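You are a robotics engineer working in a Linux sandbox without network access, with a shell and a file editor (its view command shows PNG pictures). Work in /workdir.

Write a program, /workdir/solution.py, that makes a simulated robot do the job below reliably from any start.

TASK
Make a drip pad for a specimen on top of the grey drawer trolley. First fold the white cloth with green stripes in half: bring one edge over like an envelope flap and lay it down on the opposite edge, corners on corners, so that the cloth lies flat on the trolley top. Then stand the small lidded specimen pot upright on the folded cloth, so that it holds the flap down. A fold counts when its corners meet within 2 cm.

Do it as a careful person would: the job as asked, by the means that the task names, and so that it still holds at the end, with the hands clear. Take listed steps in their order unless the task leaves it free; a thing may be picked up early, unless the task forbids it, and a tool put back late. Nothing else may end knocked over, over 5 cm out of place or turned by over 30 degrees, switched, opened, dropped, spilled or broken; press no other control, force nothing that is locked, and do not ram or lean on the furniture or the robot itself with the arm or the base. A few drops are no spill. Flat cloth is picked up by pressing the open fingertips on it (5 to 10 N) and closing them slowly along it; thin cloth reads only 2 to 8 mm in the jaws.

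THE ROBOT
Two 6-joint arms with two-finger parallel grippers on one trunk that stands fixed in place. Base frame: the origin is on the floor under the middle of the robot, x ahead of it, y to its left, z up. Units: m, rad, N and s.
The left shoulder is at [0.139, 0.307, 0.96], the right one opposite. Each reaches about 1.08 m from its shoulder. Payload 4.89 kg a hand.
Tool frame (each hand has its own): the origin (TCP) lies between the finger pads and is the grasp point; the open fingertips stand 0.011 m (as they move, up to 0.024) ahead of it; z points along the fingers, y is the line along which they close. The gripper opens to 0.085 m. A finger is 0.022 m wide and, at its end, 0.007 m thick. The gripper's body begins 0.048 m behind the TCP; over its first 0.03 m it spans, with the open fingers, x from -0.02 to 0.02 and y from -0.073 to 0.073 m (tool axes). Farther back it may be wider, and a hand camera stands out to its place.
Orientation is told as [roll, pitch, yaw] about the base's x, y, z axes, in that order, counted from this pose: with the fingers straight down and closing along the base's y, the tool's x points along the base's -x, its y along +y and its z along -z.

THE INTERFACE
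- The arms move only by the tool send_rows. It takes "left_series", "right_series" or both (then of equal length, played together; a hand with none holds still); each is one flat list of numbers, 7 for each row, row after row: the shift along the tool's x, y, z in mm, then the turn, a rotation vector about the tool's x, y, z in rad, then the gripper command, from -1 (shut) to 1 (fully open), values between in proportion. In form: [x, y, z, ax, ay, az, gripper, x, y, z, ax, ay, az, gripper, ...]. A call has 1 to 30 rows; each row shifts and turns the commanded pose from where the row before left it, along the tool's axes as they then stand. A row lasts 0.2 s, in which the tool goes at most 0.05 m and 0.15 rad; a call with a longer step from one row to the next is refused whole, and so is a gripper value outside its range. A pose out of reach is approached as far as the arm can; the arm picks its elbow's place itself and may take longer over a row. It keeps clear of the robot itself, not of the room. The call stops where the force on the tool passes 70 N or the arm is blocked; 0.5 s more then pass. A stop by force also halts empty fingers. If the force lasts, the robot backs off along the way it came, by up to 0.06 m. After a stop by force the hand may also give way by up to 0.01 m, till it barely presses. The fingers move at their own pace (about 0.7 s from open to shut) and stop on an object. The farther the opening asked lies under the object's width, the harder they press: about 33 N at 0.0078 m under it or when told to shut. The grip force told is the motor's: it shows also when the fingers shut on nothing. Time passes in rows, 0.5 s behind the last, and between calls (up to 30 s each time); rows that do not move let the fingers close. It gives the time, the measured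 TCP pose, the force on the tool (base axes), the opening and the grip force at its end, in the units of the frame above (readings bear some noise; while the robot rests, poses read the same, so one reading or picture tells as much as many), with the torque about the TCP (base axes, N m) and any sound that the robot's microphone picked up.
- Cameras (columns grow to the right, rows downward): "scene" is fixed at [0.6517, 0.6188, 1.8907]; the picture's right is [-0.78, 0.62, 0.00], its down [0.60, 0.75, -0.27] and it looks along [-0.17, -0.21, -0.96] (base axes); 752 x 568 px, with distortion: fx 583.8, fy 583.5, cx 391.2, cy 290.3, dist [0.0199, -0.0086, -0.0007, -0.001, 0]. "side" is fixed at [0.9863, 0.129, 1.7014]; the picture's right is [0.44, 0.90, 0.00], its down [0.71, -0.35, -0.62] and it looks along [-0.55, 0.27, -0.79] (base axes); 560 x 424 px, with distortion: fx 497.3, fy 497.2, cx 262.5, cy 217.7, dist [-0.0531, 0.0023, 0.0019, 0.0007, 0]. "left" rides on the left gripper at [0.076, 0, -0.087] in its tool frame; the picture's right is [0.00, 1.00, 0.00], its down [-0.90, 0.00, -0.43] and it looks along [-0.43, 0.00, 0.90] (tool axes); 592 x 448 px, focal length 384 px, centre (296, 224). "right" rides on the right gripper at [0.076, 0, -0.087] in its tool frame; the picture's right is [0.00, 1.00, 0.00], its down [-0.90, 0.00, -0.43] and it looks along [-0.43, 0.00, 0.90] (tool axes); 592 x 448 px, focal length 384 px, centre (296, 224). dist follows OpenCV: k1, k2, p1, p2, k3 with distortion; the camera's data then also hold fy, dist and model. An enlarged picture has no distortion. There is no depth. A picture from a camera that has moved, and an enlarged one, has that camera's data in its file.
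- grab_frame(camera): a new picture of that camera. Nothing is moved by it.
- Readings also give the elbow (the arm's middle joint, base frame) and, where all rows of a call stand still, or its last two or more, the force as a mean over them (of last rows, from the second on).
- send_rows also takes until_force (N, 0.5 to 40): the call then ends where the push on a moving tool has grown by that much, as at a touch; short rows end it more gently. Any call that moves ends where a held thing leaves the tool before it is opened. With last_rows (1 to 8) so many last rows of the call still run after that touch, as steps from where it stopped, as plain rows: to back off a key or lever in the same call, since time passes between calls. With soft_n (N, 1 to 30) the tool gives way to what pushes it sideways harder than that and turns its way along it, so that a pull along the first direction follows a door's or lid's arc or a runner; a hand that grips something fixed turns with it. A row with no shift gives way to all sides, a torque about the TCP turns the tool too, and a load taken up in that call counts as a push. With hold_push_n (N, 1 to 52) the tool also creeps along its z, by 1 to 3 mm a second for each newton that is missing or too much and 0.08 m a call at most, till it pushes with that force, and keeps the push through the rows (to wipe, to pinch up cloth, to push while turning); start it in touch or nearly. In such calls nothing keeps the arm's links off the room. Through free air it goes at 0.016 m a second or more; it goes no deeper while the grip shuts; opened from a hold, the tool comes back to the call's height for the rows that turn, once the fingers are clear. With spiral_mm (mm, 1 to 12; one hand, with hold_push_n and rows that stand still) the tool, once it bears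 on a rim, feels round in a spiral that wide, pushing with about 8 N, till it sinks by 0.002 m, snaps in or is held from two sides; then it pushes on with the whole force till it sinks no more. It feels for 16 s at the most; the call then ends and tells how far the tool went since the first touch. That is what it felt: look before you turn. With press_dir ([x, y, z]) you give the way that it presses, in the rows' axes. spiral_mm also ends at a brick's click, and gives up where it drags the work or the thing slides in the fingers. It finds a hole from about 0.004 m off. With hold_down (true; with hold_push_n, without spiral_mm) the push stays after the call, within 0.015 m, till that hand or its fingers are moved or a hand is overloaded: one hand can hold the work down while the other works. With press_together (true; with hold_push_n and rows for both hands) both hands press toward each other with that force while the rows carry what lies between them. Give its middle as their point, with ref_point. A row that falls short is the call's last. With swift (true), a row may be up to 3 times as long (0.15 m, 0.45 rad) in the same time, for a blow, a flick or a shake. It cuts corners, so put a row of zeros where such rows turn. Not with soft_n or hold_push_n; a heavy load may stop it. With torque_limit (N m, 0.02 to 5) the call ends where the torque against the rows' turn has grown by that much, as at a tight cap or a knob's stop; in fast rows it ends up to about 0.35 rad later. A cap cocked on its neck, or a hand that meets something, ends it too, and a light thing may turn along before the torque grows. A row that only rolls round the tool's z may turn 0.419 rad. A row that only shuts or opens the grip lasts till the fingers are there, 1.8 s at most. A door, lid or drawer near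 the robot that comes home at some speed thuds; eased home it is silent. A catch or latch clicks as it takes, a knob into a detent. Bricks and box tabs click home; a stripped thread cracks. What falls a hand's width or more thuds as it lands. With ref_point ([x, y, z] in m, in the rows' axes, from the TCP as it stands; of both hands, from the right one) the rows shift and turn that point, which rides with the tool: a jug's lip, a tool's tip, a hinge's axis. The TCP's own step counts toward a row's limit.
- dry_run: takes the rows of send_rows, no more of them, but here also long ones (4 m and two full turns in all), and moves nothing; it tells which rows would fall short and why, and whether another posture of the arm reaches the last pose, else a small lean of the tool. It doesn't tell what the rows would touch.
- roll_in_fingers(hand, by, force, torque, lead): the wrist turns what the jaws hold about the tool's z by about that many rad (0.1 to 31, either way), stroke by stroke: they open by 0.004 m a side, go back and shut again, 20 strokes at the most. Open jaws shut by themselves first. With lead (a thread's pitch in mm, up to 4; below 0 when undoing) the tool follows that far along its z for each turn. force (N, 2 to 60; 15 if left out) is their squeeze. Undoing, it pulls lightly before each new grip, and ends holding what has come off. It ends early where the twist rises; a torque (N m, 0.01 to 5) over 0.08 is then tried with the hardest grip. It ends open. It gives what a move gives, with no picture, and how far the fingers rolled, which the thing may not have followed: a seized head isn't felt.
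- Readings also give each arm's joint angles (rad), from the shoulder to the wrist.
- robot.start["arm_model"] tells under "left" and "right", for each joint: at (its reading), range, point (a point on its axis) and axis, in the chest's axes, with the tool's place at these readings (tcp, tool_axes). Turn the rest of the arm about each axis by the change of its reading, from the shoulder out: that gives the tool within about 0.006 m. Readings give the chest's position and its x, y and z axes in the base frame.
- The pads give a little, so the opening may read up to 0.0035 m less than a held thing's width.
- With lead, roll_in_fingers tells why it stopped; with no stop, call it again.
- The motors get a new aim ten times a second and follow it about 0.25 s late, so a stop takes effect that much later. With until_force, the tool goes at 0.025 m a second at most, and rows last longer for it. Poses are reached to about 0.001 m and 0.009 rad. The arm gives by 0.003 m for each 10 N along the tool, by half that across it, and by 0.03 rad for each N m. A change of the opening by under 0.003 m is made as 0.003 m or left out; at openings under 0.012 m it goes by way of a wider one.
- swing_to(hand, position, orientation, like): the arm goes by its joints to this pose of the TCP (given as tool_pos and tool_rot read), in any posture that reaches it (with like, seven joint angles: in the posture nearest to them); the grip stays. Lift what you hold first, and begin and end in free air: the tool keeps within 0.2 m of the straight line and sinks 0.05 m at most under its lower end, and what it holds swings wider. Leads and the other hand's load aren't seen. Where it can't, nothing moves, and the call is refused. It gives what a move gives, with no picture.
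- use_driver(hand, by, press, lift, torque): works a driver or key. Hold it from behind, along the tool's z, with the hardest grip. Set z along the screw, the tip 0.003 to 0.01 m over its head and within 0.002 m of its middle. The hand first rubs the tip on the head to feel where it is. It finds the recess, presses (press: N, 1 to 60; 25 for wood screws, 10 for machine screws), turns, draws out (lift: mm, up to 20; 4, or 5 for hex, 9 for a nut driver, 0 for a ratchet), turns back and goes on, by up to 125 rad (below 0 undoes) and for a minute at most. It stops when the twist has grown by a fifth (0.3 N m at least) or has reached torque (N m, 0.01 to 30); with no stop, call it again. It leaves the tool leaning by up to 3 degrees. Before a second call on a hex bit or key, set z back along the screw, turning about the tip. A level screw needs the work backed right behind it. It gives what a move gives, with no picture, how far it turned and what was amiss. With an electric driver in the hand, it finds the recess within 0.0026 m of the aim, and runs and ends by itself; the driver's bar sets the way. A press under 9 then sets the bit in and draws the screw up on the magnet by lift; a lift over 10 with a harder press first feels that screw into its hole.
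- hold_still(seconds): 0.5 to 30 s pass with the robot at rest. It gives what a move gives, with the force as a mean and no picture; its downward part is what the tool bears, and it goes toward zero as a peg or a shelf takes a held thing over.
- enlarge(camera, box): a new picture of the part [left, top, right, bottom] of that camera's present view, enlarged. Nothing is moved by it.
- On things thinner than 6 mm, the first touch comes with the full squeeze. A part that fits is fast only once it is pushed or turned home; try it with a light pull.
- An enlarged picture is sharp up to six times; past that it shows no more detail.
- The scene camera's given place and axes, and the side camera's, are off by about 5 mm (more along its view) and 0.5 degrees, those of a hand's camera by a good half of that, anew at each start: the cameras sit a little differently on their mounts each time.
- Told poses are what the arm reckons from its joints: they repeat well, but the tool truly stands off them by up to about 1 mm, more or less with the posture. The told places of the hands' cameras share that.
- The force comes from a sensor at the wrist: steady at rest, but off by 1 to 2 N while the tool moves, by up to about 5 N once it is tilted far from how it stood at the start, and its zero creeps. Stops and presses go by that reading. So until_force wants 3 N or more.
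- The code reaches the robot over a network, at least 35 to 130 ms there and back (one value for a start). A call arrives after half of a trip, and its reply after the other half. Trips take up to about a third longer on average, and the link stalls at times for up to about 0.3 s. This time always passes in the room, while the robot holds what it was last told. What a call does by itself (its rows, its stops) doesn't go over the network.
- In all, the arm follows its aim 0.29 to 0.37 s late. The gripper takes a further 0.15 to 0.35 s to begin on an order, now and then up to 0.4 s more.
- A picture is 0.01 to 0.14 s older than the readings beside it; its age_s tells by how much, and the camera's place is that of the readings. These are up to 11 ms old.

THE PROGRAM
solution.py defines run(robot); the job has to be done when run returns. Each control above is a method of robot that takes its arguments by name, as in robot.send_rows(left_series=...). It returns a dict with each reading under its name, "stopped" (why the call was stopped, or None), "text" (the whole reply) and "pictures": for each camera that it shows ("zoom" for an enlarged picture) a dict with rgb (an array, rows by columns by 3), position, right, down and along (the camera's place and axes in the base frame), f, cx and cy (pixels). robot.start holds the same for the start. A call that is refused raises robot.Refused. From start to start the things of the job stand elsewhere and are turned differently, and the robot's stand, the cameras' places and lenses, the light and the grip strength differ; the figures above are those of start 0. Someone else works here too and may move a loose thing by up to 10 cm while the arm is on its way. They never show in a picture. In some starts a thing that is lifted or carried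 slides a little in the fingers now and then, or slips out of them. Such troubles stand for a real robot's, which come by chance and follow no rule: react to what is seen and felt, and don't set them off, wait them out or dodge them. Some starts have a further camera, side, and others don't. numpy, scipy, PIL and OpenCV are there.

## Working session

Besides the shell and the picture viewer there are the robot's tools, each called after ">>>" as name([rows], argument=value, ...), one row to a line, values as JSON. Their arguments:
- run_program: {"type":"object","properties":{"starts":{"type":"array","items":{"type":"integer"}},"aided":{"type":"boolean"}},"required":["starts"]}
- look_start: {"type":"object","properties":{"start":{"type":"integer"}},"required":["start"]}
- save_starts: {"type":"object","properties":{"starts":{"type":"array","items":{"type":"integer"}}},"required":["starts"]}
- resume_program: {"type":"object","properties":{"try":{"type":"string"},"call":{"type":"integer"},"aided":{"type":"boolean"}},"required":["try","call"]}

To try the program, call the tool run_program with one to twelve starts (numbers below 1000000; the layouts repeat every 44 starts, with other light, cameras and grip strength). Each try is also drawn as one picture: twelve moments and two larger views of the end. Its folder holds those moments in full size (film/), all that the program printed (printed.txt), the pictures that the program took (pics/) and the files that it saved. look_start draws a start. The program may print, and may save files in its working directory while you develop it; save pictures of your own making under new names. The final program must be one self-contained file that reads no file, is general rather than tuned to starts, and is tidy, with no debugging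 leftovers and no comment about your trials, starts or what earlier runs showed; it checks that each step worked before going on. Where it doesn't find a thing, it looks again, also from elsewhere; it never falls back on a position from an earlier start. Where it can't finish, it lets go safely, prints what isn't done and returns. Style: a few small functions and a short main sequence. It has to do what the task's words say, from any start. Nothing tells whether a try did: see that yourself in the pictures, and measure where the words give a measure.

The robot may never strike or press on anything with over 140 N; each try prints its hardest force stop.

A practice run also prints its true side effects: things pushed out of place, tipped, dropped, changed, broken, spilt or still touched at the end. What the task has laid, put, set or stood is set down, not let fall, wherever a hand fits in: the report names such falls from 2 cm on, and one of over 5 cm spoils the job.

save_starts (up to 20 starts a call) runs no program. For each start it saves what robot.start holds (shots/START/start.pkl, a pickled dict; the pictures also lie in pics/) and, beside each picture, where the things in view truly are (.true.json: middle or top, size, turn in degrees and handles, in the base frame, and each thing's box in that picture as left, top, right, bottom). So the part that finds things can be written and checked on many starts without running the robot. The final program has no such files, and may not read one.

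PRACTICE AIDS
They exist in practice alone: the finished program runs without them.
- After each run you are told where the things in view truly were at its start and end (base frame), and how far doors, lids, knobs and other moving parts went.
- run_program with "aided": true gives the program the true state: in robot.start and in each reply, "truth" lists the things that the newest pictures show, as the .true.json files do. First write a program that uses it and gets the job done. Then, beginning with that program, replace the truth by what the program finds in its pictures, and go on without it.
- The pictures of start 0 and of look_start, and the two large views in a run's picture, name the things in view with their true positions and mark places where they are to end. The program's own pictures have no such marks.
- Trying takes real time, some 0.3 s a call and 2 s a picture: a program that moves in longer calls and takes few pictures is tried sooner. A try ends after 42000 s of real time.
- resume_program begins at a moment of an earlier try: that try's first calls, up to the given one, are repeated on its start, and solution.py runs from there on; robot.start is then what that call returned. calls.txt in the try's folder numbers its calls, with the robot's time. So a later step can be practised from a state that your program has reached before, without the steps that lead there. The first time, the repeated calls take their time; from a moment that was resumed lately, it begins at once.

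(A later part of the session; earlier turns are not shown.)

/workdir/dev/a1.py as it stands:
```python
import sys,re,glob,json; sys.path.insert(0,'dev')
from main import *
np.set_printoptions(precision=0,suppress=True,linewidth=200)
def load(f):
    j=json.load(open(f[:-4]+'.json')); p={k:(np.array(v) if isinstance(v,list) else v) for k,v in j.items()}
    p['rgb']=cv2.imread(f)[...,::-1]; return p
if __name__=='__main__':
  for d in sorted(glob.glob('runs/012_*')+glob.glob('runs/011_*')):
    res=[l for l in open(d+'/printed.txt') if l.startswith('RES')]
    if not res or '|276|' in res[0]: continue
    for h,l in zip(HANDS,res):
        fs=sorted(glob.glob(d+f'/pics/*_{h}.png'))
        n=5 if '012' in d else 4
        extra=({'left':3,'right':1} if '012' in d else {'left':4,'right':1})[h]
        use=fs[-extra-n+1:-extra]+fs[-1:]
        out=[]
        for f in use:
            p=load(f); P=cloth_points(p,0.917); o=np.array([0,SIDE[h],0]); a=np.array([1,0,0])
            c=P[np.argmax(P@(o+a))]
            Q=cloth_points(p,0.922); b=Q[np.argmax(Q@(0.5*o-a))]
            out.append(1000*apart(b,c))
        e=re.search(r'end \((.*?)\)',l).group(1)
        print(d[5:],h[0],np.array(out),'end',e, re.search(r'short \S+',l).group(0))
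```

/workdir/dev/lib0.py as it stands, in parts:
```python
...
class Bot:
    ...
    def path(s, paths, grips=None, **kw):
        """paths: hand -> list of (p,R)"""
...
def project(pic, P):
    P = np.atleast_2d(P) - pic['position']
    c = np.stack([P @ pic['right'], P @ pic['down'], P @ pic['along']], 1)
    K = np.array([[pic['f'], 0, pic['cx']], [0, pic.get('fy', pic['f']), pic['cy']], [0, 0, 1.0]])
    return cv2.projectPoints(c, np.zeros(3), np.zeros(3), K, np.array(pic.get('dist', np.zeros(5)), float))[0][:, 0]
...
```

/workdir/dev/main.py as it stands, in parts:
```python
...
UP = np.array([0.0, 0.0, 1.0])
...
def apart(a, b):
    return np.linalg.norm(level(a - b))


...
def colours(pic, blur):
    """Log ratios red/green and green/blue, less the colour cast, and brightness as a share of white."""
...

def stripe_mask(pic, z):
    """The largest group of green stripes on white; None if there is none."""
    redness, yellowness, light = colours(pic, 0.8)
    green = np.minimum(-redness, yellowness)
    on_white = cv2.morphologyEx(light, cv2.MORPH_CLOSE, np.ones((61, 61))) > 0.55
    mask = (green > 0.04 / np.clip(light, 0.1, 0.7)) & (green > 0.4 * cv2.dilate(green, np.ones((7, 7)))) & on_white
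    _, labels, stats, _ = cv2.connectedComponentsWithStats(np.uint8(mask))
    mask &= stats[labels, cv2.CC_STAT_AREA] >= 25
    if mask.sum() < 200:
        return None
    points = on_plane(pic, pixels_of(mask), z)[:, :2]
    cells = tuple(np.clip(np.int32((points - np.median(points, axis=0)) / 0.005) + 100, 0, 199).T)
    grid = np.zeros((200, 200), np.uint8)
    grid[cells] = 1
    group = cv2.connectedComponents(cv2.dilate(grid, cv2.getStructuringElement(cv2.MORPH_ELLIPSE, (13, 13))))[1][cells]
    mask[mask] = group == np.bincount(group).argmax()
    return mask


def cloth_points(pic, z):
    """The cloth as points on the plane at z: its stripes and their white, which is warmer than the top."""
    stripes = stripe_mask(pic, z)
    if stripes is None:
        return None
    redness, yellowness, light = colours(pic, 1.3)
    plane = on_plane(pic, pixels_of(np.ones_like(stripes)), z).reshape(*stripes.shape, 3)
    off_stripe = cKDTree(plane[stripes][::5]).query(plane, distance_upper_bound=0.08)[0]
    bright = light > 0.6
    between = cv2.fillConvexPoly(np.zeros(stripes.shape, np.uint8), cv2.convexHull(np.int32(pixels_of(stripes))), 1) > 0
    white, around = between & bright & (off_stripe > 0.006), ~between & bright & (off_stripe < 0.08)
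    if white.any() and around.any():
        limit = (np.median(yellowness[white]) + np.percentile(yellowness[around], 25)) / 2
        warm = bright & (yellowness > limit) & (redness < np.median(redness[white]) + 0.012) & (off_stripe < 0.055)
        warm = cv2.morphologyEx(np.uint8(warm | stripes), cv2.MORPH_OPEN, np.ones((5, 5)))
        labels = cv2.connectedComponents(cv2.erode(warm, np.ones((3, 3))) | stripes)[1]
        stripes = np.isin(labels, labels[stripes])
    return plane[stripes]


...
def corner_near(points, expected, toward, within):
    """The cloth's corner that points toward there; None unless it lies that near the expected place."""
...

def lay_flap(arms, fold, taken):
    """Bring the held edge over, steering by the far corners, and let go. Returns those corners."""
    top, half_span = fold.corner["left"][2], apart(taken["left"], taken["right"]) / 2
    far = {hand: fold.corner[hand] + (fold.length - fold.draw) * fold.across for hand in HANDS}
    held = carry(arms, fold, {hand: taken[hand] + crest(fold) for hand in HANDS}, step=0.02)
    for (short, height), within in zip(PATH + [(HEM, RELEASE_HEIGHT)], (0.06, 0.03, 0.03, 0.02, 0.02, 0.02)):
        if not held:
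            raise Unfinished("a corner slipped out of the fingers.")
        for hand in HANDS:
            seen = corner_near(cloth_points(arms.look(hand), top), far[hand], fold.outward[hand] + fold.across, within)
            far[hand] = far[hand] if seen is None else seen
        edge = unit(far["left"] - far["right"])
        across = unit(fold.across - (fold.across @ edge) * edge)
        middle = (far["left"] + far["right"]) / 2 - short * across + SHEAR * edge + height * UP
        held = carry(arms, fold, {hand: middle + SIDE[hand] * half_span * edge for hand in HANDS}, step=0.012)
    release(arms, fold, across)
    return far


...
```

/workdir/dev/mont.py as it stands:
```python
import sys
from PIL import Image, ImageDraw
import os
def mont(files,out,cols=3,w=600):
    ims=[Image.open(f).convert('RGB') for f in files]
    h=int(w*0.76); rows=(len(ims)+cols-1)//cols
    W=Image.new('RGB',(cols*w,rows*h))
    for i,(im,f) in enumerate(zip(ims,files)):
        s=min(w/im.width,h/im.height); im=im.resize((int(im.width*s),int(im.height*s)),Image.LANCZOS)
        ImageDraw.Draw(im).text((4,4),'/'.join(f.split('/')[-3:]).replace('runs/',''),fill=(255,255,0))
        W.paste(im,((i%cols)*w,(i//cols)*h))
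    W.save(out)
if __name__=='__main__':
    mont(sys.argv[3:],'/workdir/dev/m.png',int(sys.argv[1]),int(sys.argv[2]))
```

>>> run_program(starts=[45,47,49,51,52,53,55,56,58,60,2,4], aided=true)

```text
start 45: the program ran to its end; ended at 58 s after 48 calls; force stops 0; side effects: none; picture: runs/014_start45/film.png
truly, at the start (base frame, m): cleaning cloth middle [0.763, -0.091, 0.916], its own corners [[0.602, 0.062, 0.917], [0.611, -0.24, 0.918], [0.914, -0.238, 0.917], [0.906, 0.064, 0.917]], 100% lying open; sample trolley top top [0.762, -0.09, 0.915], turned -90.0 degrees; urine pot middle [0.76, -0.315, 0.949], turned 0.0 degrees
truly, at the end (base frame, m): cleaning cloth middle [0.69, -0.087, 0.917], its own corners [[0.752, 0.072, 0.926], [0.766, -0.228, 0.926], [0.77, -0.234, 0.916], [0.755, 0.068, 0.916]], 53% lying open; sample trolley top top [0.762, -0.09, 0.915], turned -90.0 degrees; urine pot middle [0.76, -0.315, 0.949], turned 0.0 degrees
truly, parts that move: top sample trolley drawer slides from 0 (shut) to 355 (open) mm: 0 at the start, 0 to 0 on the way, 0 at the end
RES l c0 try1 bite 22 w 2.4 ln 0 h 0.004 short 22 held (-22,3,12) wiped (-10,3,8) end (-3,4,10) |11| top 0.928
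RES r c1 try1 bite 25 w 2.4 ln 0 h 0.004 short 19 held (-20,-7,13) wiped (-12,-5,9) end (-4,-6,10) |12| top 0.928
The pot stands on the folded cloth.

start 47: the program ran to its end; ended at 105 s after 96 calls; force stops 0; side effects: none; picture: runs/014_start47/film.png
truly, at the start (base frame, m): cleaning cloth middle [0.763, -0.028, 0.916], its own corners [[0.602, 0.125, 0.917], [0.611, -0.177, 0.918], [0.914, -0.175, 0.917], [0.906, 0.127, 0.917]], 100% lying open; sample trolley top top [0.762, -0.027, 0.915], turned -90.0 degrees; urine pot middle [0.76, -0.252, 0.949], turned 0.0 degrees; top sample trolley drawer middle [0.656, -0.027, 0.783], slid to 0.0 (shut 0.0, open 0.355)
truly, at the end (base frame, m): cleaning cloth middle [0.763, -0.028, 0.916], its own corners [[0.602, 0.125, 0.917], [0.611, -0.177, 0.918], [0.914, -0.175, 0.917], [0.906, 0.127, 0.917]], 100% lying open; sample trolley top top [0.762, -0.027, 0.915], turned -90.0 degrees; urine pot middle [0.76, -0.252, 0.949], turned 0.0 degrees
truly, parts that move: top sample trolley drawer slides from 0 (shut) to 355 (open) mm: 0 at the start, 0 to 0 on the way, 0 at the end; second sample trolley drawer slides from 0 (shut) to 355 (open) mm: 0 at the start, 0 to 0 on the way, 0 at the end
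Not done: the cloth's corners could not be picked up.

start 49: the program ran to its end; ended at 61 s after 58 calls; force stops 0; side effects: none; picture: runs/014_start49/film.png
truly, at the start (base frame, m): cleaning cloth middle [0.878, 0.024, 0.916], its own corners [[0.717, 0.177, 0.917], [0.726, -0.125, 0.918], [1.029, -0.123, 0.917], [1.021, 0.179, 0.917]], 100% lying open; sample trolley top top [0.877, 0.025, 0.915], turned -90.0 degrees; urine pot middle [0.875, -0.2, 0.949], turned 0.0 degrees
truly, at the end (base frame, m): cleaning cloth middle [0.81, 0.026, 0.917], its own corners [[0.88, 0.184, 0.921], [0.885, -0.116, 0.926], [0.889, -0.122, 0.917], [0.877, 0.181, 0.916]], 52% lying open; sample trolley top top [0.877, 0.025, 0.915], turned -90.0 degrees; urine pot middle [0.875, -0.2, 0.949], turned 0.0 degrees
truly, parts that move: top sample trolley drawer slides from 0 (shut) to 355 (open) mm: 0 at the start, 0 to 0 on the way, 0 at the end
RES l c0 try1 bite 23 w 2.4 ln 4 h 0.004 short 23 held (-23,-0,16) wiped (-2,2,8) end (3,3,5) |7| top 0.927
RES r c1 try1 bite 24 w 2.4 ln 9 h 0.004 short 19 held (-20,-7,13) wiped (-13,-6,10) end (-4,-6,9) |11| top 0.927
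The pot stands on the folded cloth.

start 51: the program ran to its end; ended at 58 s after 48 calls; force stops 0; side effects: none; picture: runs/014_start51/film.png
truly, at the start (base frame, m): cleaning cloth middle [0.763, 0.098, 0.916], its own corners [[0.602, 0.251, 0.917], [0.611, -0.051, 0.918], [0.914, -0.049, 0.917], [0.906, 0.253, 0.917]], 100% lying open; sample trolley top top [0.762, 0.099, 0.915], turned -90.0 degrees; urine pot middle [0.76, -0.126, 0.949], turned 0.0 degrees; top sample trolley drawer middle [0.656, 0.099, 0.783], slid to 0.0 (shut 0.0, open 0.355)
truly, at the end (base frame, m): cleaning cloth middle [0.689, 0.103, 0.917], its own corners [[0.753, 0.259, 0.926], [0.768, -0.034, 0.919], [0.769, -0.044, 0.917], [0.755, 0.258, 0.916]], 52% lying open; sample trolley top top [0.762, 0.099, 0.915], turned -90.0 degrees; urine pot middle [0.76, -0.126, 0.949], turned 0.0 degrees
truly, parts that move: top sample trolley drawer slides from 0 (shut) to 355 (open) mm: 0 at the start, 0 to 0 on the way, 0 at the end; second sample trolley drawer slides from 0 (shut) to 355 (open) mm: 0 at the start, 0 to 0 on the way, 0 at the end; cool box handle turns from -96 (shut) to 96 (open) degrees: -96 at the start, -96 to -96 on the way, -96 at the end; cool box lid turns from 0 (shut) to 105 (open) degrees: -0 at the start, -0 to -0 on the way, -0 at the end
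RES l c0 try1 bite 22 w 2.0 ln 0 h 0.006 short 22 held (-23,2,11) wiped (-8,0,10) end (-2,1,10) |10| top 0.928
RES r c1 try1 bite 21 w 2.0 ln 0 h 0.006 short 21 held (-20,-11,22) wiped (-1,-10,4) end (-1,-10,2) |10| top 0.928
The pot stands on the folded cloth.

start 52: the program ran to its end; ended at 55 s after 48 calls; force stops 0; side effects: none; picture: runs/014_start52/film.png
truly, at the start (base frame, m): cleaning cloth middle [0.786, -0.026, 0.916], its own corners [[0.625, 0.127, 0.917], [0.634, -0.175, 0.918], [0.937, -0.173, 0.917], [0.929, 0.129, 0.917]], 100% lying open; sample trolley top top [0.785, -0.025, 0.915], turned -90.0 degrees; urine pot middle [0.783, -0.25, 0.949], turned 0.0 degrees
truly, at the end (base frame, m): cleaning cloth middle [0.71, -0.032, 0.917], its own corners [[0.779, 0.124, 0.925], [0.791, -0.172, 0.923], [0.786, -0.179, 0.917], [0.771, 0.124, 0.916]], 52% lying open; sample trolley top top [0.785, -0.025, 0.915], turned -90.0 degrees; urine pot middle [0.783, -0.25, 0.949], turned 0.0 degrees; cool box lid middle [0.699, 0.62, 1.175], turned to -0.0 degrees (shut 0.0, open 105.0)
truly, parts that move: cool box lid turns from 0 (shut) to 105 (open) degrees: -0 at the start, -0 to -0 on the way, -0 at the end; top sample trolley drawer slides from 0 (shut) to 355 (open) mm: 0 at the start, 0 to 0 on the way, 0 at the end; second sample trolley drawer slides from 0 (shut) to 355 (open) mm: 0 at the start, 0 to 0 on the way, 0 at the end
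RES l c0 try1 bite 23 w 2.3 ln 0 h 0.004 short 22 held (-22,0,12) wiped (1,-0,11) end (8,-0,9) |12| top 0.931
RES r c1 try1 bite 26 w 2.3 ln 0 h 0.004 short 22 held (-31,-6,12) wiped (-2,-6,11) end (5,-7,6) |11| top 0.931
The pot stands on the folded cloth.

start 53: the program ran to its end; ended at 56 s after 48 calls; force stops 0; side effects: none; picture: runs/014_start53/film.png
truly, at the start (base frame, m): cleaning cloth middle [0.757, 0.024, 0.916], its own corners [[0.596, 0.177, 0.917], [0.605, -0.125, 0.918], [0.908, -0.123, 0.917], [0.9, 0.179, 0.917]], 100% lying open; sample trolley top top [0.756, 0.025, 0.915], turned -90.0 degrees; urine pot middle [0.754, -0.2, 0.949], turned 0.0 degrees; cool box lid middle [0.699, 0.67, 1.175], turned to -0.0 degrees (shut 0.0, open 105.0); cool box middle [0.7, 0.67, 0.994], turned -90.0 degrees; top sample trolley drawer middle [0.65, 0.025, 0.783], slid to 0.0 (shut 0.0, open 0.355); cool box handle middle [0.836, 0.673, 1.074], turned to -96.0 degrees (shut -96.0, open 96.0)
truly, at the end (base frame, m): cleaning cloth middle [0.708, 0.025, 0.917], its own corners [[0.768, 0.185, 0.926], [0.785, -0.115, 0.92], [0.79, -0.121, 0.917], [0.773, 0.181, 0.916]], 52% lying open; sample trolley top top [0.756, 0.025, 0.915], turned -90.0 degrees; urine pot middle [0.754, -0.2, 0.949], turned 0.0 degrees; cool box lid middle [0.699, 0.67, 1.175], turned to -0.0 degrees (shut 0.0, open 105.0)
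truly, parts that move: cool box lid turns from 0 (shut) to 105 (open) degrees: -0 at the start, -0 to -0 on the way, -0 at the end; top sample trolley drawer slides from 0 (shut) to 355 (open) mm: 0 at the start, 0 to 0 on the way, 0 at the end; cool box handle turns from -96 (shut) to 96 (open) degrees: -96 at the start, -96 to -96 on the way, -96 at the end; second sample trolley drawer slides from 0 (shut) to 355 (open) mm: 0 at the start, 0 to 0 on the way, 0 at the end
RES l c0 try1 bite 20 w 2.5 ln 0 h 0.006 short 25 held (-26,2,12) wiped (-10,3,9) end (-5,4,10) |12| top 0.929
RES r c1 try1 bite 23 w 2.8 ln 0 h 0.006 short 21 held (-21,-9,18) wiped (-11,-8,11) end (-5,-6,3) |8| top 0.929
The pot stands on the folded cloth.

start 55: the program ran to its end; ended at 55 s after 48 calls; force stops 0; side effects: none; picture: runs/014_start55/film.png
truly, at the start (base frame, m): cleaning cloth middle [0.846, -0.026, 0.916], its own corners [[0.685, 0.127, 0.917], [0.694, -0.175, 0.918], [0.997, -0.173, 0.917], [0.989, 0.129, 0.917]], 100% lying open; sample trolley top top [0.845, -0.025, 0.915], turned -90.0 degrees; urine pot middle [0.843, -0.25, 0.949], turned 0.0 degrees; top sample trolley drawer middle [0.739, -0.025, 0.783], slid to 0.0 (shut 0.0, open 0.355)
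truly, at the end (base frame, m): cleaning cloth middle [0.768, -0.026, 0.917], its own corners [[0.834, 0.129, 0.926], [0.839, -0.17, 0.926], [0.846, -0.175, 0.916], [0.837, 0.128, 0.916]], 52% lying open; sample trolley top top [0.845, -0.025, 0.915], turned -90.0 degrees; urine pot middle [0.843, -0.25, 0.949], turned 0.0 degrees
truly, parts that move: top sample trolley drawer slides from 0 (shut) to 355 (open) mm: 0 at the start, 0 to 0 on the way, 0 at the end; second sample trolley drawer slides from 0 (shut) to 355 (open) mm: 0 at the start, 0 to 0 on the way, 0 at the end
RES l c0 try1 bite 21 w 2.4 ln 2 h 0.004 short 22 held (-23,2,12) wiped (-8,1,9) end (-3,1,10) |10| top 0.928
RES r c1 try1 bite 22 w 2.4 ln 1 h 0.004 short 23 held (-22,-7,13) wiped (-14,-6,9) end (-7,-5,10) |13| top 0.928
The pot stands on the folded cloth.

start 56: the program ran to its end; ended at 62 s after 53 calls; force stops 0; side effects: none; picture: runs/014_start56/film.png
truly, at the start (base frame, m): cleaning cloth middle [0.813, 0.076, 0.916], its own corners [[0.652, 0.229, 0.917], [0.661, -0.073, 0.918], [0.964, -0.071, 0.917], [0.956, 0.231, 0.917]], 100% lying open; sample trolley top top [0.812, 0.077, 0.915], turned -90.0 degrees; urine pot middle [0.81, -0.148, 0.949], turned 0.0 degrees; top sample trolley drawer middle [0.706, 0.077, 0.783], slid to 0.0 (shut 0.0, open 0.355)
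truly, at the end (base frame, m): cleaning cloth middle [0.728, 0.07, 0.917], its own corners [[0.801, 0.225, 0.925], [0.802, -0.072, 0.924], [0.803, -0.078, 0.917], [0.795, 0.224, 0.916]], 52% lying open; sample trolley top top [0.812, 0.077, 0.915], turned -90.0 degrees; urine pot middle [0.81, -0.148, 0.949], turned 0.0 degrees
truly, parts that move: top sample trolley drawer slides from 0 (shut) to 355 (open) mm: 0 at the start, 0 to 0 on the way, 0 at the end; second sample trolley drawer slides from 0 (shut) to 355 (open) mm: 0 at the start, 0 to 0 on the way, 0 at the end
RES l c0 try1 bite 25 w 2.4 ln 0 h 0.004 short 19 held (-20,1,13) wiped (-3,0,11) end (6,1,9) |11| top 0.929
RES r c1 try1 bite 23 w 2.4 ln 1 h 0.004 short 25 held (-25,-7,13) wiped (-17,-11,15) end (-1,-6,7) |9| top 0.929
The pot stands on the folded cloth.

start 58: the program ran to its end; ended at 55 s after 48 calls; force stops 0; side effects: none; picture: runs/014_start58/film.png
truly, at the start (base frame, m): cleaning cloth middle [0.881, 0.024, 0.916], its own corners [[0.72, 0.177, 0.917], [0.729, -0.125, 0.918], [1.032, -0.123, 0.917], [1.024, 0.179, 0.917]], 100% lying open; sample trolley top top [0.88, 0.025, 0.915], turned -90.0 degrees; urine pot middle [0.878, -0.2, 0.949], turned 0.0 degrees
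truly, at the end (base frame, m): cleaning cloth middle [0.803, 0.024, 0.917], its own corners [[0.87, 0.182, 0.925], [0.885, -0.115, 0.917], [0.882, -0.123, 0.917], [0.866, 0.179, 0.916]], 52% lying open; sample trolley top top [0.88, 0.025, 0.915], turned -90.0 degrees; urine pot middle [0.878, -0.2, 0.949], turned 0.0 degrees
truly, parts that move: top sample trolley drawer slides from 0 (shut) to 355 (open) mm: 0 at the start, 0 to 0 on the way, 0 at the end; second sample trolley drawer slides from 0 (shut) to 355 (open) mm: 0 at the start, 0 to 0 on the way, 0 at the end
RES l c0 try1 bite 22 w 2.4 ln 3 h 0.004 short 23 held (-24,3,12) wiped (-5,3,10) end (4,3,9) |10| top 0.929
RES r c1 try1 bite 24 w 1.7 ln 7 h 0.004 short 24 held (-24,-7,14) wiped (-5,-9,1) end (3,-8,0) |9| top 0.929
The pot stands on the folded cloth.

start 60: the program ran to its end; ended at 49 s after 48 calls; force stops 0; side effects: none; picture: runs/014_start60/film.png
truly, at the start (base frame, m): cleaning cloth middle [0.763, -0.118, 0.916], its own corners [[0.602, 0.035, 0.917], [0.611, -0.267, 0.918], [0.914, -0.265, 0.917], [0.906, 0.037, 0.917]], 100% lying open; sample trolley top top [0.762, -0.117, 0.915], turned -90.0 degrees; urine pot middle [0.76, -0.342, 0.949], turned 0.0 degrees; top sample trolley drawer middle [0.656, -0.117, 0.783], slid to 0.0 (shut 0.0, open 0.355)
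truly, at the end (base frame, m): cleaning cloth middle [0.684, -0.122, 0.917], its own corners [[0.749, 0.036, 0.926], [0.767, -0.261, 0.922], [0.766, -0.267, 0.917], [0.744, 0.035, 0.916]], 52% lying open; sample trolley top top [0.762, -0.117, 0.915], turned -90.0 degrees; urine pot middle [0.76, -0.342, 0.949], turned 0.0 degrees; cool box lid middle [0.749, 0.62, 1.175], turned to -0.0 degrees (shut 0.0, open 105.0)
truly, parts that move: top sample trolley drawer slides from 0 (shut) to 355 (open) mm: 0 at the start, 0 to 0 on the way, 0 at the end; cool box lid turns from 0 (shut) to 105 (open) degrees: -0 at the start, -0 to -0 on the way, -0 at the end; second sample trolley drawer slides from 0 (shut) to 355 (open) mm: 0 at the start, 0 to 0 on the way, 0 at the end
RES l c0 try1 bite 22 w 2.4 ln 0 h 0.004 short 21 held (-21,2,12) wiped (-3,2,11) end (5,1,10) |11| top 0.93
RES r c1 try1 bite 23 w 2.4 ln 0 h 0.004 short 25 held (-26,-8,14) wiped (-19,-13,17) end (1,-6,5) |8| top 0.93
The pot stands on the folded cloth.

start 2: the program ran to its end; ended at 59 s after 48 calls; force stops 0; side effects: none; picture: runs/014_start2/film.png
truly, at the start (base frame, m): cleaning cloth middle [0.949, -0.026, 0.916], its own corners [[0.788, 0.127, 0.917], [0.797, -0.175, 0.918], [1.1, -0.173, 0.917], [1.092, 0.129, 0.917]], 100% lying open; sample trolley top top [0.948, -0.025, 0.915], turned -90.0 degrees; urine pot middle [0.946, -0.25, 0.949], turned 0.0 degrees
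truly, at the end (base frame, m): cleaning cloth middle [0.88, -0.019, 0.917], its own corners [[0.952, 0.135, 0.923], [0.953, -0.162, 0.918], [0.959, -0.168, 0.917], [0.951, 0.135, 0.917]], 53% lying open; sample trolley top top [0.948, -0.025, 0.915], turned -90.0 degrees; urine pot middle [0.946, -0.25, 0.949], turned 0.0 degrees
truly, parts that move: top sample trolley drawer slides from 0 (shut) to 355 (open) mm: 0 at the start, 0 to 0 on the way, 0 at the end
RES l c0 try1 bite 22 w 2.4 ln 14 h 0.006 short 26 held (-27,-1,17) wiped (-2,0,10) end (1,-0,6) |6| top 0.929
RES r c1 try1 bite 23 w 1.6 ln 15 h 0.006 short 20 held (-22,-8,16) wiped (-6,-6,1) end (-6,-6,1) |8| top 0.929
The pot stands on the folded cloth.

start 4: the program ran to its end; ended at 32 s after 27 calls; force stops 0; side effects: trolley cloth is still touched; picture: runs/014_start4/film.png
truly, at the start (base frame, m): cleaning cloth middle [0.948, 0.024, 0.916], its own corners [[0.787, 0.177, 0.917], [0.796, -0.125, 0.918], [1.099, -0.123, 0.917], [1.091, 0.179, 0.917]], 100% lying open; sample trolley top top [0.947, 0.025, 0.915], turned -90.0 degrees; urine pot middle [0.945, -0.2, 0.949], turned 0.0 degrees
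truly, at the end (base frame, m): cleaning cloth middle [0.864, 0.024, 0.923], its own corners [[0.889, 0.178, 0.963], [0.901, -0.115, 0.976], [0.951, -0.123, 0.917], [0.937, 0.179, 0.917]], 54% lying open; sample trolley top top [0.947, 0.025, 0.915], turned -90.0 degrees; urine pot middle [0.945, -0.2, 0.949], turned 0.0 degrees; top sample trolley drawer middle [0.841, 0.025, 0.783], slid to 0.0 (shut 0.0, open 0.355)
truly, parts that move: top sample trolley drawer slides from 0 (shut) to 355 (open) mm: 0 at the start, 0 to 0 on the way, 0 at the end; second sample trolley drawer slides from 0 (shut) to 355 (open) mm: 0 at the start, 0 to 0 on the way, 0 at the end
Not done: a corner slipped out of the fingers.
```

```bash
cd /workdir && sed -n 3,60p runs/014_start47/log.txt | cut -c1-170 | grep -v "> pinch_spot" | head -48; echo; grep "t=" runs/014_start4/log.txt | tail -7 | cut -c1-170; python3 dev/mont.py 3 592 $(ls runs/014_start47/pics/0{08,09,1}*.png | head -6)
```

```text
> fold_cloth
  > find_cloth
    #1 grab_frame {'camera': 'scene'}
    < outline () = [[ 0.607 -0.175  0.9  ] [ 0.907 -0.176  0.9  ] [ 0.904  0.127  0.9  ] [ 0.598  0.13   0.9  ]]
    #2 t=2.4  L [0.42 0.33 1.2 ] ln0 F[-0. -0. -0.] w85.1 el1.36
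    #3 t=4.1  R [ 0.536 -0.148  1.24 ] ln22 F[-0. -0. -1.] w85.1 el1.38
    #4 grab_frame {'camera': 'right'}
    < plane_height (<pic>) = 0.9140
    < outline () = [[ 0.609  0.131  0.914] [ 0.615 -0.177  0.914] [ 0.921 -0.173  0.914] [ 0.916  0.133  0.914]]
  < find_cloth  = [[ 0.609  0.131  0.914] [ 0.615 -0.177  0.914] [ 0.921 -0.173  0.914] [ 0.916  0.133  0.914]]
  > plan_fold
    #5 dry every row is in reach
  < plan_fold  = ({l:[0.609 0.131 0.914], r:[ 0.615 -0.177  0.914]}, {l:[-0.018  1.     0.   ], r:[ 0.018 -1.    -0.   ]}, {l:[-0.018  1.     0.   ], r:[ 0.018 -1.    -0.
  > pick_up_edge
    > touch_corners
      #6 t=7.9  L [0.61  0.119 1.014] ln0 F[0. 0. 0.] w30.4 el1.36 R [ 0.616 -0.164  1.014] ln0 F[0. 1. 0.] w30.1 el1.37
        #7 grab_frame {'camera': 'left'}
        < corner_near ([0.609 0.131 0.914], [-1.018  0.982  0.   ], 0.0400) = [0.603 0.128 0.914]
      < pinch_spot  = [0.611 0.116 0.914]
        #8 grab_frame {'camera': 'right'}
        < corner_near ([ 0.615 -0.177  0.914], [-0.982 -1.018  0.   ], 0.0400) = [ 0.613 -0.174  0.914]
      < pinch_spot  = [ 0.619 -0.162  0.914]
      #9 t=9.7  L [0.61  0.116 0.959] ln0 F[-0.  0.  0.] w30.4 el1.36 R [ 0.618 -0.162  0.959] ln0 F[-0.  0.  0.] w30.1 el1.36
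      #10 t=12.5 until_force=3 L [0.611 0.116 0.916] ln0 F[0. 0. 1.] w30.4 el1.35 R [ 0.619 -0.163  0.916] ln0 F[-0.  0.  2.] w30.1 el1.36 STOP stopped in row 11 (right h
        #11 grab_frame {'camera': 'left'}
        < corner_near ([0.603 0.128 0.917], [-1.018  0.982  0.   ], 0.0300) = [0.604 0.13  0.917]
      < pinch_spot  = [0.611 0.118 0.917]
        #12 grab_frame {'camera': 'right'}
        < corner_near ([ 0.613 -0.174  0.917], [-0.982 -1.018  0.   ], 0.0300) = [ 0.613 -0.149  0.917]
      < pinch_spot  = [ 0.62  -0.137  0.917]
      #13 t=13.8  L [0.61  0.116 0.928] ln0 F[ 0.  0. -0.] w30.4 el1.35 R [ 0.618 -0.163  0.928] ln0 F[-1.  0. -0.] w30.1 el1.36
      #14 t=14.9  L [0.611 0.118 0.929] ln0 F[ 0. -0. -0.] w30.4 el1.35 R [ 0.619 -0.137  0.93 ] ln0 F[-0. -0.  0.] w30.1 el1.35
      #15 t=16.6 until_force=3 L [0.611 0.118 0.916] ln0 F[0. 0. 1.] w30.4 el1.35 R [ 0.62  -0.137  0.916] ln0 F[-0.  0.  1.] w30.4 el1.35 STOP stopped in row 5 (left han
        #16 grab_frame {'camera': 'left'}
              TRUE cloth [[0.603, 0.125, 0.917], [0.611, -0.177, 0.918], [0.914, -0.175, 0.917], [0.906, 0.127, 0.917]] top 0.918 open 1.0
        < corner_near ([0.604 0.13  0.917], [-1.018  0.982  0.   ], 0.0300) = [0.604 0.13  0.917]
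      < pinch_spot  = [0.611 0.118 0.917]
        #17 grab_frame {'camera': 'right'}
        < corner_near ([ 0.613 -0.149  0.917], [-0.982 -1.018  0.   ], 0.0300) = None
      < pinch_spot  = None
      #18 t=17.9  L [0.611 0.118 0.927] ln0 F[-0.  0. -0.] w30.4 el1.35 R [ 0.62  -0.137  0.928] ln0 F[-0. -0. -0.] w30.1 el1.35
    < touch_corners  = None
    #19 t=19.4  L [0.611 0.118 1.028] ln0 F[ 0. -0. -0.] w30.4 el1.37 R [ 0.619 -0.137  1.028] ln0 F[-0.  0. -1.] w30.1 el1.37
  < pick_up_edge  = None
  > find_cloth
    #20 grab_frame {'camera': 'scene'}
          TRUE cloth [[0.602, 0.125, 0.917], [0.611, -0.177, 0.918], [0.914, -0.175, 0.917], [0.906, 0.127, 0.917]] top 0.918 open 1.0
    < outline () = [[ 0.614  0.123  0.9  ] [ 0.608 -0.148  0.9  ] [ 0.907 -0.176  0.9  ] [ 0.904  0.127  0.9  ]]

    #14 t=14.2 hold_push_n=7 L [0.792 0.158 0.916] ln0 F[-0. -0.  8.] w30.4 el1.28 R [ 0.8   -0.11   0.915] ln1 F[-1. -0.  7.] w30.4 el1.26
    #15 t=21.0 hold_push_n=7 L [0.792 0.157 0.916] ln0 F[ 1. -3.  7.] w2.4 el1.28 R [ 0.8   -0.109  0.916] ln1 F[1. 1. 7.] w2.4 el1.26
    #16 t=22.7  L [0.801 0.158 0.953] ln0 F[-1. -0. -0.] w2.4 el1.27 R [ 0.81  -0.11   0.951] ln2 F[-0.  1. -0.] w1.6 el1.26
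    #17 t=24.7  L [0.732 0.156 1.044] ln0 F[ 0.  0. -0.] w2.4 el1.33 R [ 0.738 -0.111  1.043] ln0 F[ 0.  0. -0.] w1.6 el1.31
    #20 t=26.7  L [0.767 0.156 1.017] ln0 F[-0. -1. -0.] w2.4 el1.30 R [ 0.775 -0.111  1.017] ln2 F[-1.  1.  0.] w1.6 el1.29
    #23 t=29.6  L [0.848 0.158 0.996] ln7 F[-1.  0. -0.] w2.4 el1.27 R [ 0.861 -0.108  0.996] ln10 F[-0.  0.  0.] w1.6 el1.25
    #26 t=31.8  L [0.889 0.162 0.966] ln10 F[-0. -1.  0.] w2.4 el1.24 R [ 0.903 -0.105  0.966] ln14 F[1. 1. 1.] w1.2 el1.22
```

View /workdir/dev/m.png

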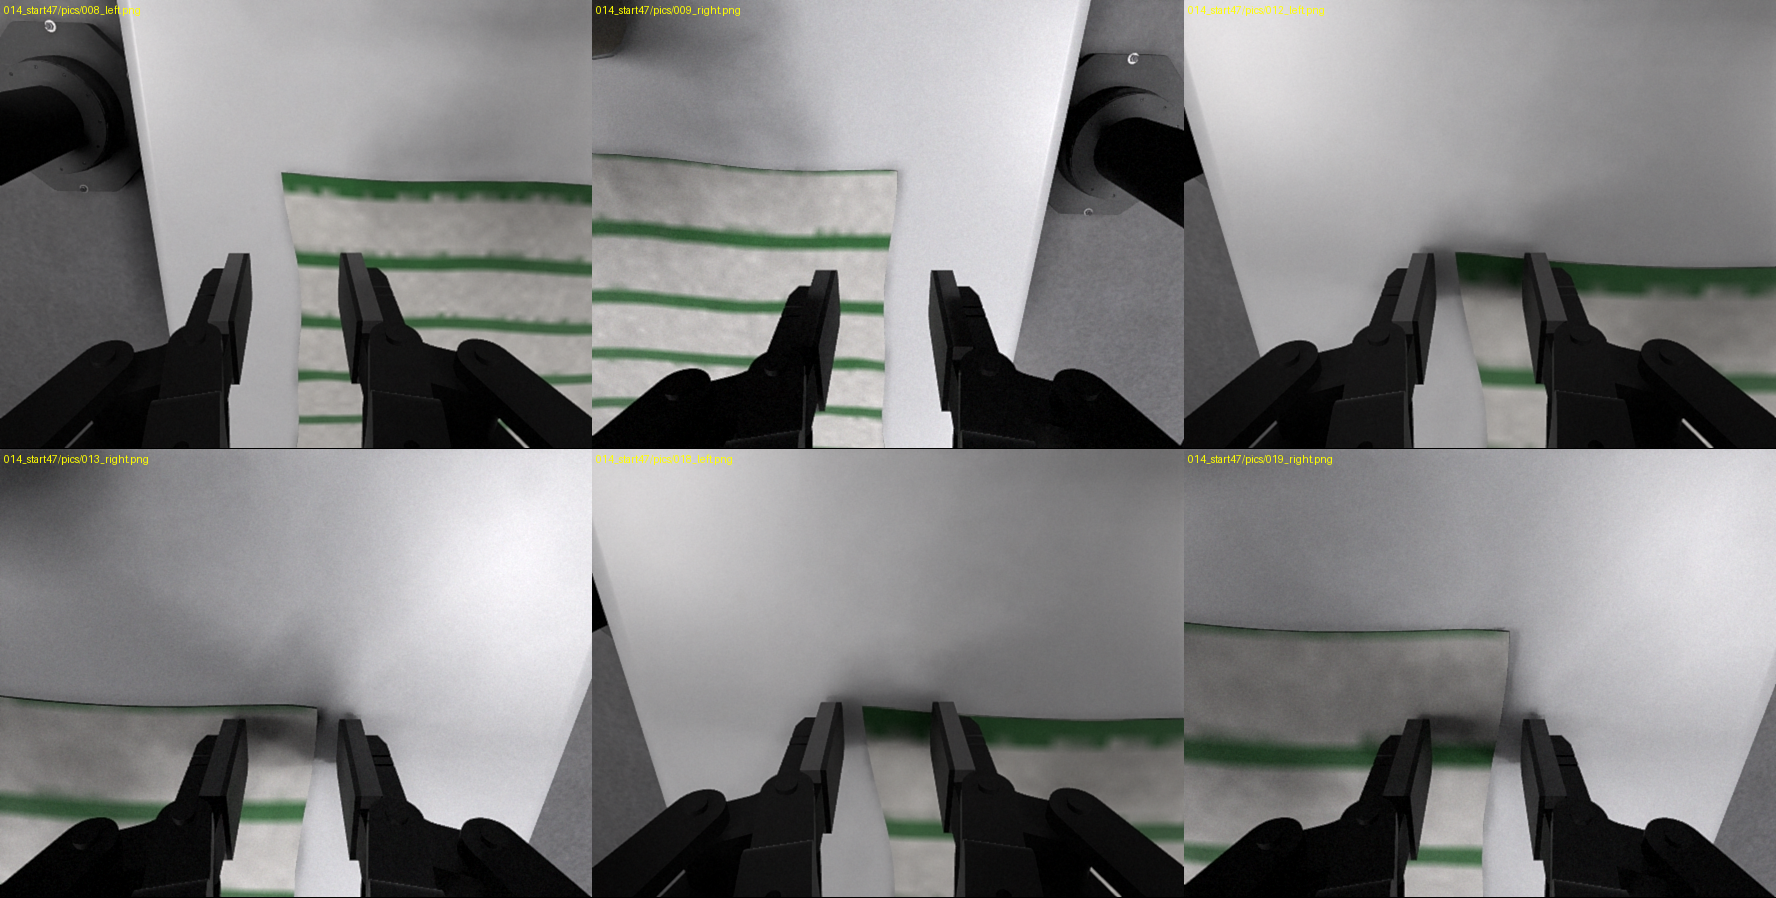

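```bash
cd /workdir && grep "t=" runs/011_start1/log.txt | sed -n 6,14p | cut -c1-220; cat > dev/a2.py <<'EOF'
import sys,re,glob,json,pickle; sys.path.insert(0,'dev')
from main import *
from a1 import load
from multiprocessing import Pool
def vec(s): return np.array([float(x) for x in s.replace(',',' ').split()])
def cases(pat):
    out=[]
    for d in sorted(sum([glob.glob('runs/'+p) for p in pat],[])):
        pics=[f for f in sorted(glob.glob(d+'/pics/*.png')) if '/000_' not in f]
        k=-1; C=None; stage=''; tips={}; n=0
        for l in open(d+'/log.txt'):
            if 'grab_frame' in l: k+=1; n=0
            m=re.search(r'> (touch_corners|lay_flap|fold_gaps|find_cloth|pad_\w+)',l)
            if m: stage=m.group(1)
            for h,t in re.findall(r' ([LR]) \[(.*?)\] ln',l): tips[h]=vec(t)
            if 'TRUE cloth' in l: C=np.array(json.loads(re.search(r'\[\[.*\]\]',l).group(0)))
            m=re.search(r'< corner_near \(\[(.*?)\], \[(.*?)\], (.*?)\)',l)
            if m and stage in('touch_corners','lay_flap') and n==0 and 'TRUE' not in l:
                n=1; e,t,w=vec(m.group(1)),vec(m.group(2)),float(m.group(3)); f=pics[k]; h='L' if 'left' in f else 'R'
                low=C[C[:,2]<0.9195]
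                if not len(low): continue
                c=low[np.argmin(np.linalg.norm(low-e,axis=1))]
                if apart(c,e)<0.07: out.append((f,stage,round(tips[h][2]-0.917,3),c,t,w))
    return out
def one(c):
    f,stage,h,c0,t,w=c; p=load(f); P=cloth_points(p,0.917); r=corner_near(P,c0*[1,1,0]+0.917*UP,t,0.05)
    return None if r is None else 1000*(r-c0)[:2]
if __name__=='__main__':
    cs=cases(sys.argv[1:])
    with Pool(4) as P: R=P.map(one,cs)
    bins={}
    for c,r in zip(cs,R): bins.setdefault((c[1],int(np.digitize(c[2],[0.01,0.035,0.07]))),[]).append((99 if r is None else np.linalg.norm(r),c[0],r))
    for k,v in sorted(bins.items()):
        e=np.array([x[0] for x in v]); print(k,len(e),'median %.1f p90 %.1f'%(np.median(e),np.percentile(e,90)),'bad:',[(x[1][5:].replace('/pics',''),round(x[0])) for x in sorted(v,key=lambda x:-x[0])[:5] if x[0]>7])
EOF
nproc; time python3 dev/a2.py '008_*' '011_*' '012_*' '014_*'
```

```text
    #14 t=13.8 hold_push_n=7 L [0.602 0.038 0.916] ln0 F[0. 1. 7.] w30.0 el1.34 R [ 0.614 -0.214  0.915] ln0 F[-1. -1.  6.] w30.4 el1.36
    #15 t=20.4 hold_push_n=7 L [0.602 0.038 0.916] ln0 F[-1.  0.  8.] w0.8 el1.34 R [ 0.613 -0.215  0.917] ln0 F[1. 0. 6.] w2.5 el1.36
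    #16 t=22.1  L [0.611 0.038 0.953] ln0 F[ 0. -0. -1.] w0.8 el1.34 R [ 0.623 -0.215  0.953] ln0 F[-0. -0. -0.] w2.5 el1.37
    #17 t=24.4  L [0.576 0.038 1.091] ln0 F[-0. -0.  0.] w0.8 el1.36 R [ 0.589 -0.215  1.092] ln0 F[-1. -1. -1.] w2.5 el1.38
    #20 t=27.5  L [0.666 0.009 1.042] ln0 F[ 0. -0.  0.] w0.8 el1.32 R [ 0.683 -0.243  1.042] ln0 F[-0. -0. -0.] w2.5 el1.36
    #23 t=30.0  L [0.718 0.021 0.996] ln0 F[-0. -0.  0.] w0.8 el1.29 R [ 0.738 -0.23   0.996] ln0 F[-0. -1.  1.] w2.5 el1.33
    #26 t=32.1  L [0.737 0.022 0.951] ln0 F[-0.  0.  0.] w0.8 el1.27 R [ 0.759 -0.23   0.951] ln0 F[-0. -0.  0.] w2.5 el1.32
    #29 t=33.7  L [0.742 0.023 0.93 ] ln0 F[-1.  0.  0.] w0.8 el1.27 R [ 0.765 -0.229  0.93 ] ln0 F[-1.  0. -1.] w2.5 el1.31
    #31 t=35.2  L [0.742 0.023 0.93 ] ln0 F[-0. -0. -0.] w40.9 el1.27 R [ 0.765 -0.229  0.93 ] ln0 F[-1. -0. -0.] w40.5 el1.31
2
('lay_flap', 1) 62 median 2.1 p90 3.9 bad: []
('lay_flap', 2) 54 median 2.1 p90 4.3 bad: []
('lay_flap', 3) 202 median 4.2 p90 20.9 bad: [('012_start12/022_right.png', 31), ('012_start20/027_right.png', 27), ('012_start12/026_right.png', 27), ('012_start9/022_right.png', 27), ('012_start7/022_right.png', 26)]
('touch_corners', 0) 128 median 3.0 p90 8.6 bad: [('014_start47/019_right.png', 99), ('014_start47/042_right.png', 99), ('014_start47/064_right.png', 99), ('014_start47/086_right.png', 99), ('014_start47/108_right.png', 99)]
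('touch_corners', 2) 6 median 2.3 p90 3.1 bad: []
('touch_corners', 3) 86 median 2.7 p90 4.8 bad: []
real	1m5.659s
user	2m5.613s
sys	0m3.445s
```

```bash
cd /workdir && cat > dev/a3.py <<'EOF'
import sys; sys.path.insert(0,'dev')
from main import *
from a1 import load
from lib0 import project
rows=[]
for f in sys.argv[1:]:
    p=load(f); P=cloth_points(p,0.917); im=p['rgb'][...,::-1].copy(); r,y,l=colours(p,1.3)
    m=np.zeros(im.shape[:2],np.uint8)
    if P is not None:
        u=np.round(project(p,P)).astype(int); m[u[:,1].clip(0,m.shape[0]-1),u[:,0].clip(0,m.shape[1]-1)]=1
    cv2.drawContours(im,cv2.findContours(m,cv2.RETR_LIST,cv2.CHAIN_APPROX_NONE)[0],-1,(0,0,255),1)
    g=lambda a:cv2.cvtColor(np.uint8(np.clip(a,0,1)*255),cv2.COLOR_GRAY2BGR)
    rows.append(np.vstack([cv2.resize(a,(480,363)) for a in (im,g(y*6+0.4),g(r*6+0.5))]))
cv2.imwrite('dev/m.png',np.hstack(rows))
EOF
python3 dev/a3.py runs/012_start12/pics/022_right.png runs/012_start20/pics/027_right.png runs/012_start7/pics/022_right.png runs/014_start47/pics/019_right.png
```

```text
(no output)
```

View /workdir/dev/m.png

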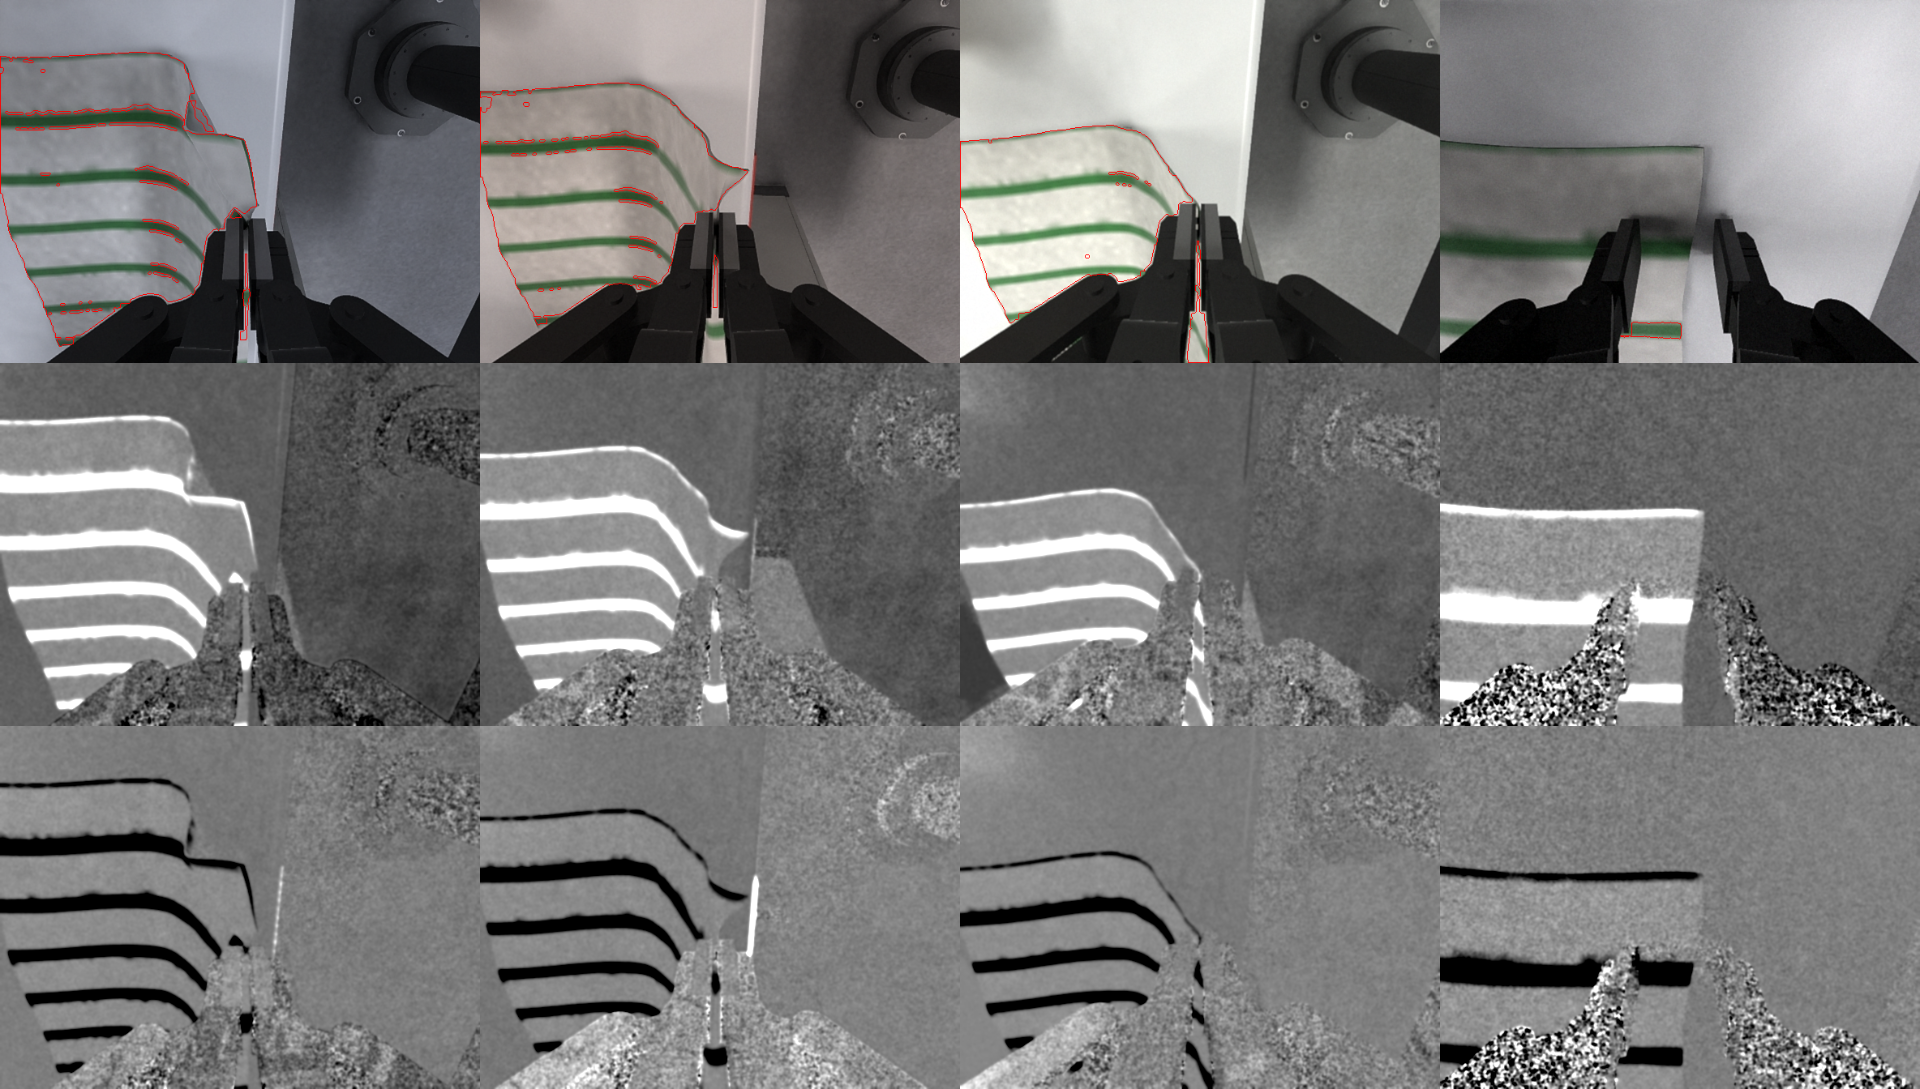

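```bash
cd /workdir && python3 - <<'EOF'
s=open('dev/main.py').read()
s=s.replace('''def stripe_mask(pic, z):''','''def dimmest_white(pic, z):
    """How dark white may look: a hand close above it casts a deep shadow."""
    return np.interp(pic["position"][2] - z, [0.12, 0.35], [0.35, 0.6])


def stripe_mask(pic, z):''')
s=s.replace("np.ones((61, 61))) > 0.55","np.ones((61, 61))) > dimmest_white(pic, z) - 0.05").replace("bright = light > 0.6\n","bright = light > dimmest_white(pic, z)\n")
open('dev/main.py','w').write(s)
s=open('dev/a2.py').read()
s=s.replace("[0.01,0.035,0.07]","[0.01,0.035,0.07,0.12]")
open('dev/a2.py','w').write(s)
EOF
time python3 dev/a2.py '008_*' '011_*' '012_*' '014_*'
```

```text
('lay_flap', 1) 62 median 1.8 p90 4.0 bad: []
('lay_flap', 2) 54 median 2.1 p90 4.3 bad: []
('lay_flap', 3) 126 median 2.8 p90 8.5 bad: [('012_start12/026_right.png', 27), ('012_start16/027_right.png', 23), ('012_start9/025_right.png', 19), ('012_start11/025_left.png', 18), ('012_start11/026_right.png', 17)]
('lay_flap', 4) 76 median 14.3 p90 24.0 bad: [('012_start12/022_right.png', 31), ('012_start20/027_right.png', 28), ('012_start9/022_right.png', 27), ('012_start7/022_right.png', 26), ('014_start4/022_right.png', 26)]
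('touch_corners', 0) 128 median 2.5 p90 5.1 bad: []
('touch_corners', 2) 6 median 2.5 p90 3.2 bad: []
('touch_corners', 3) 75 median 2.6 p90 4.8 bad: []
('touch_corners', 4) 11 median 2.0 p90 3.4 bad: []
real	1m4.834s
user	2m1.005s
sys	0m5.114s
```

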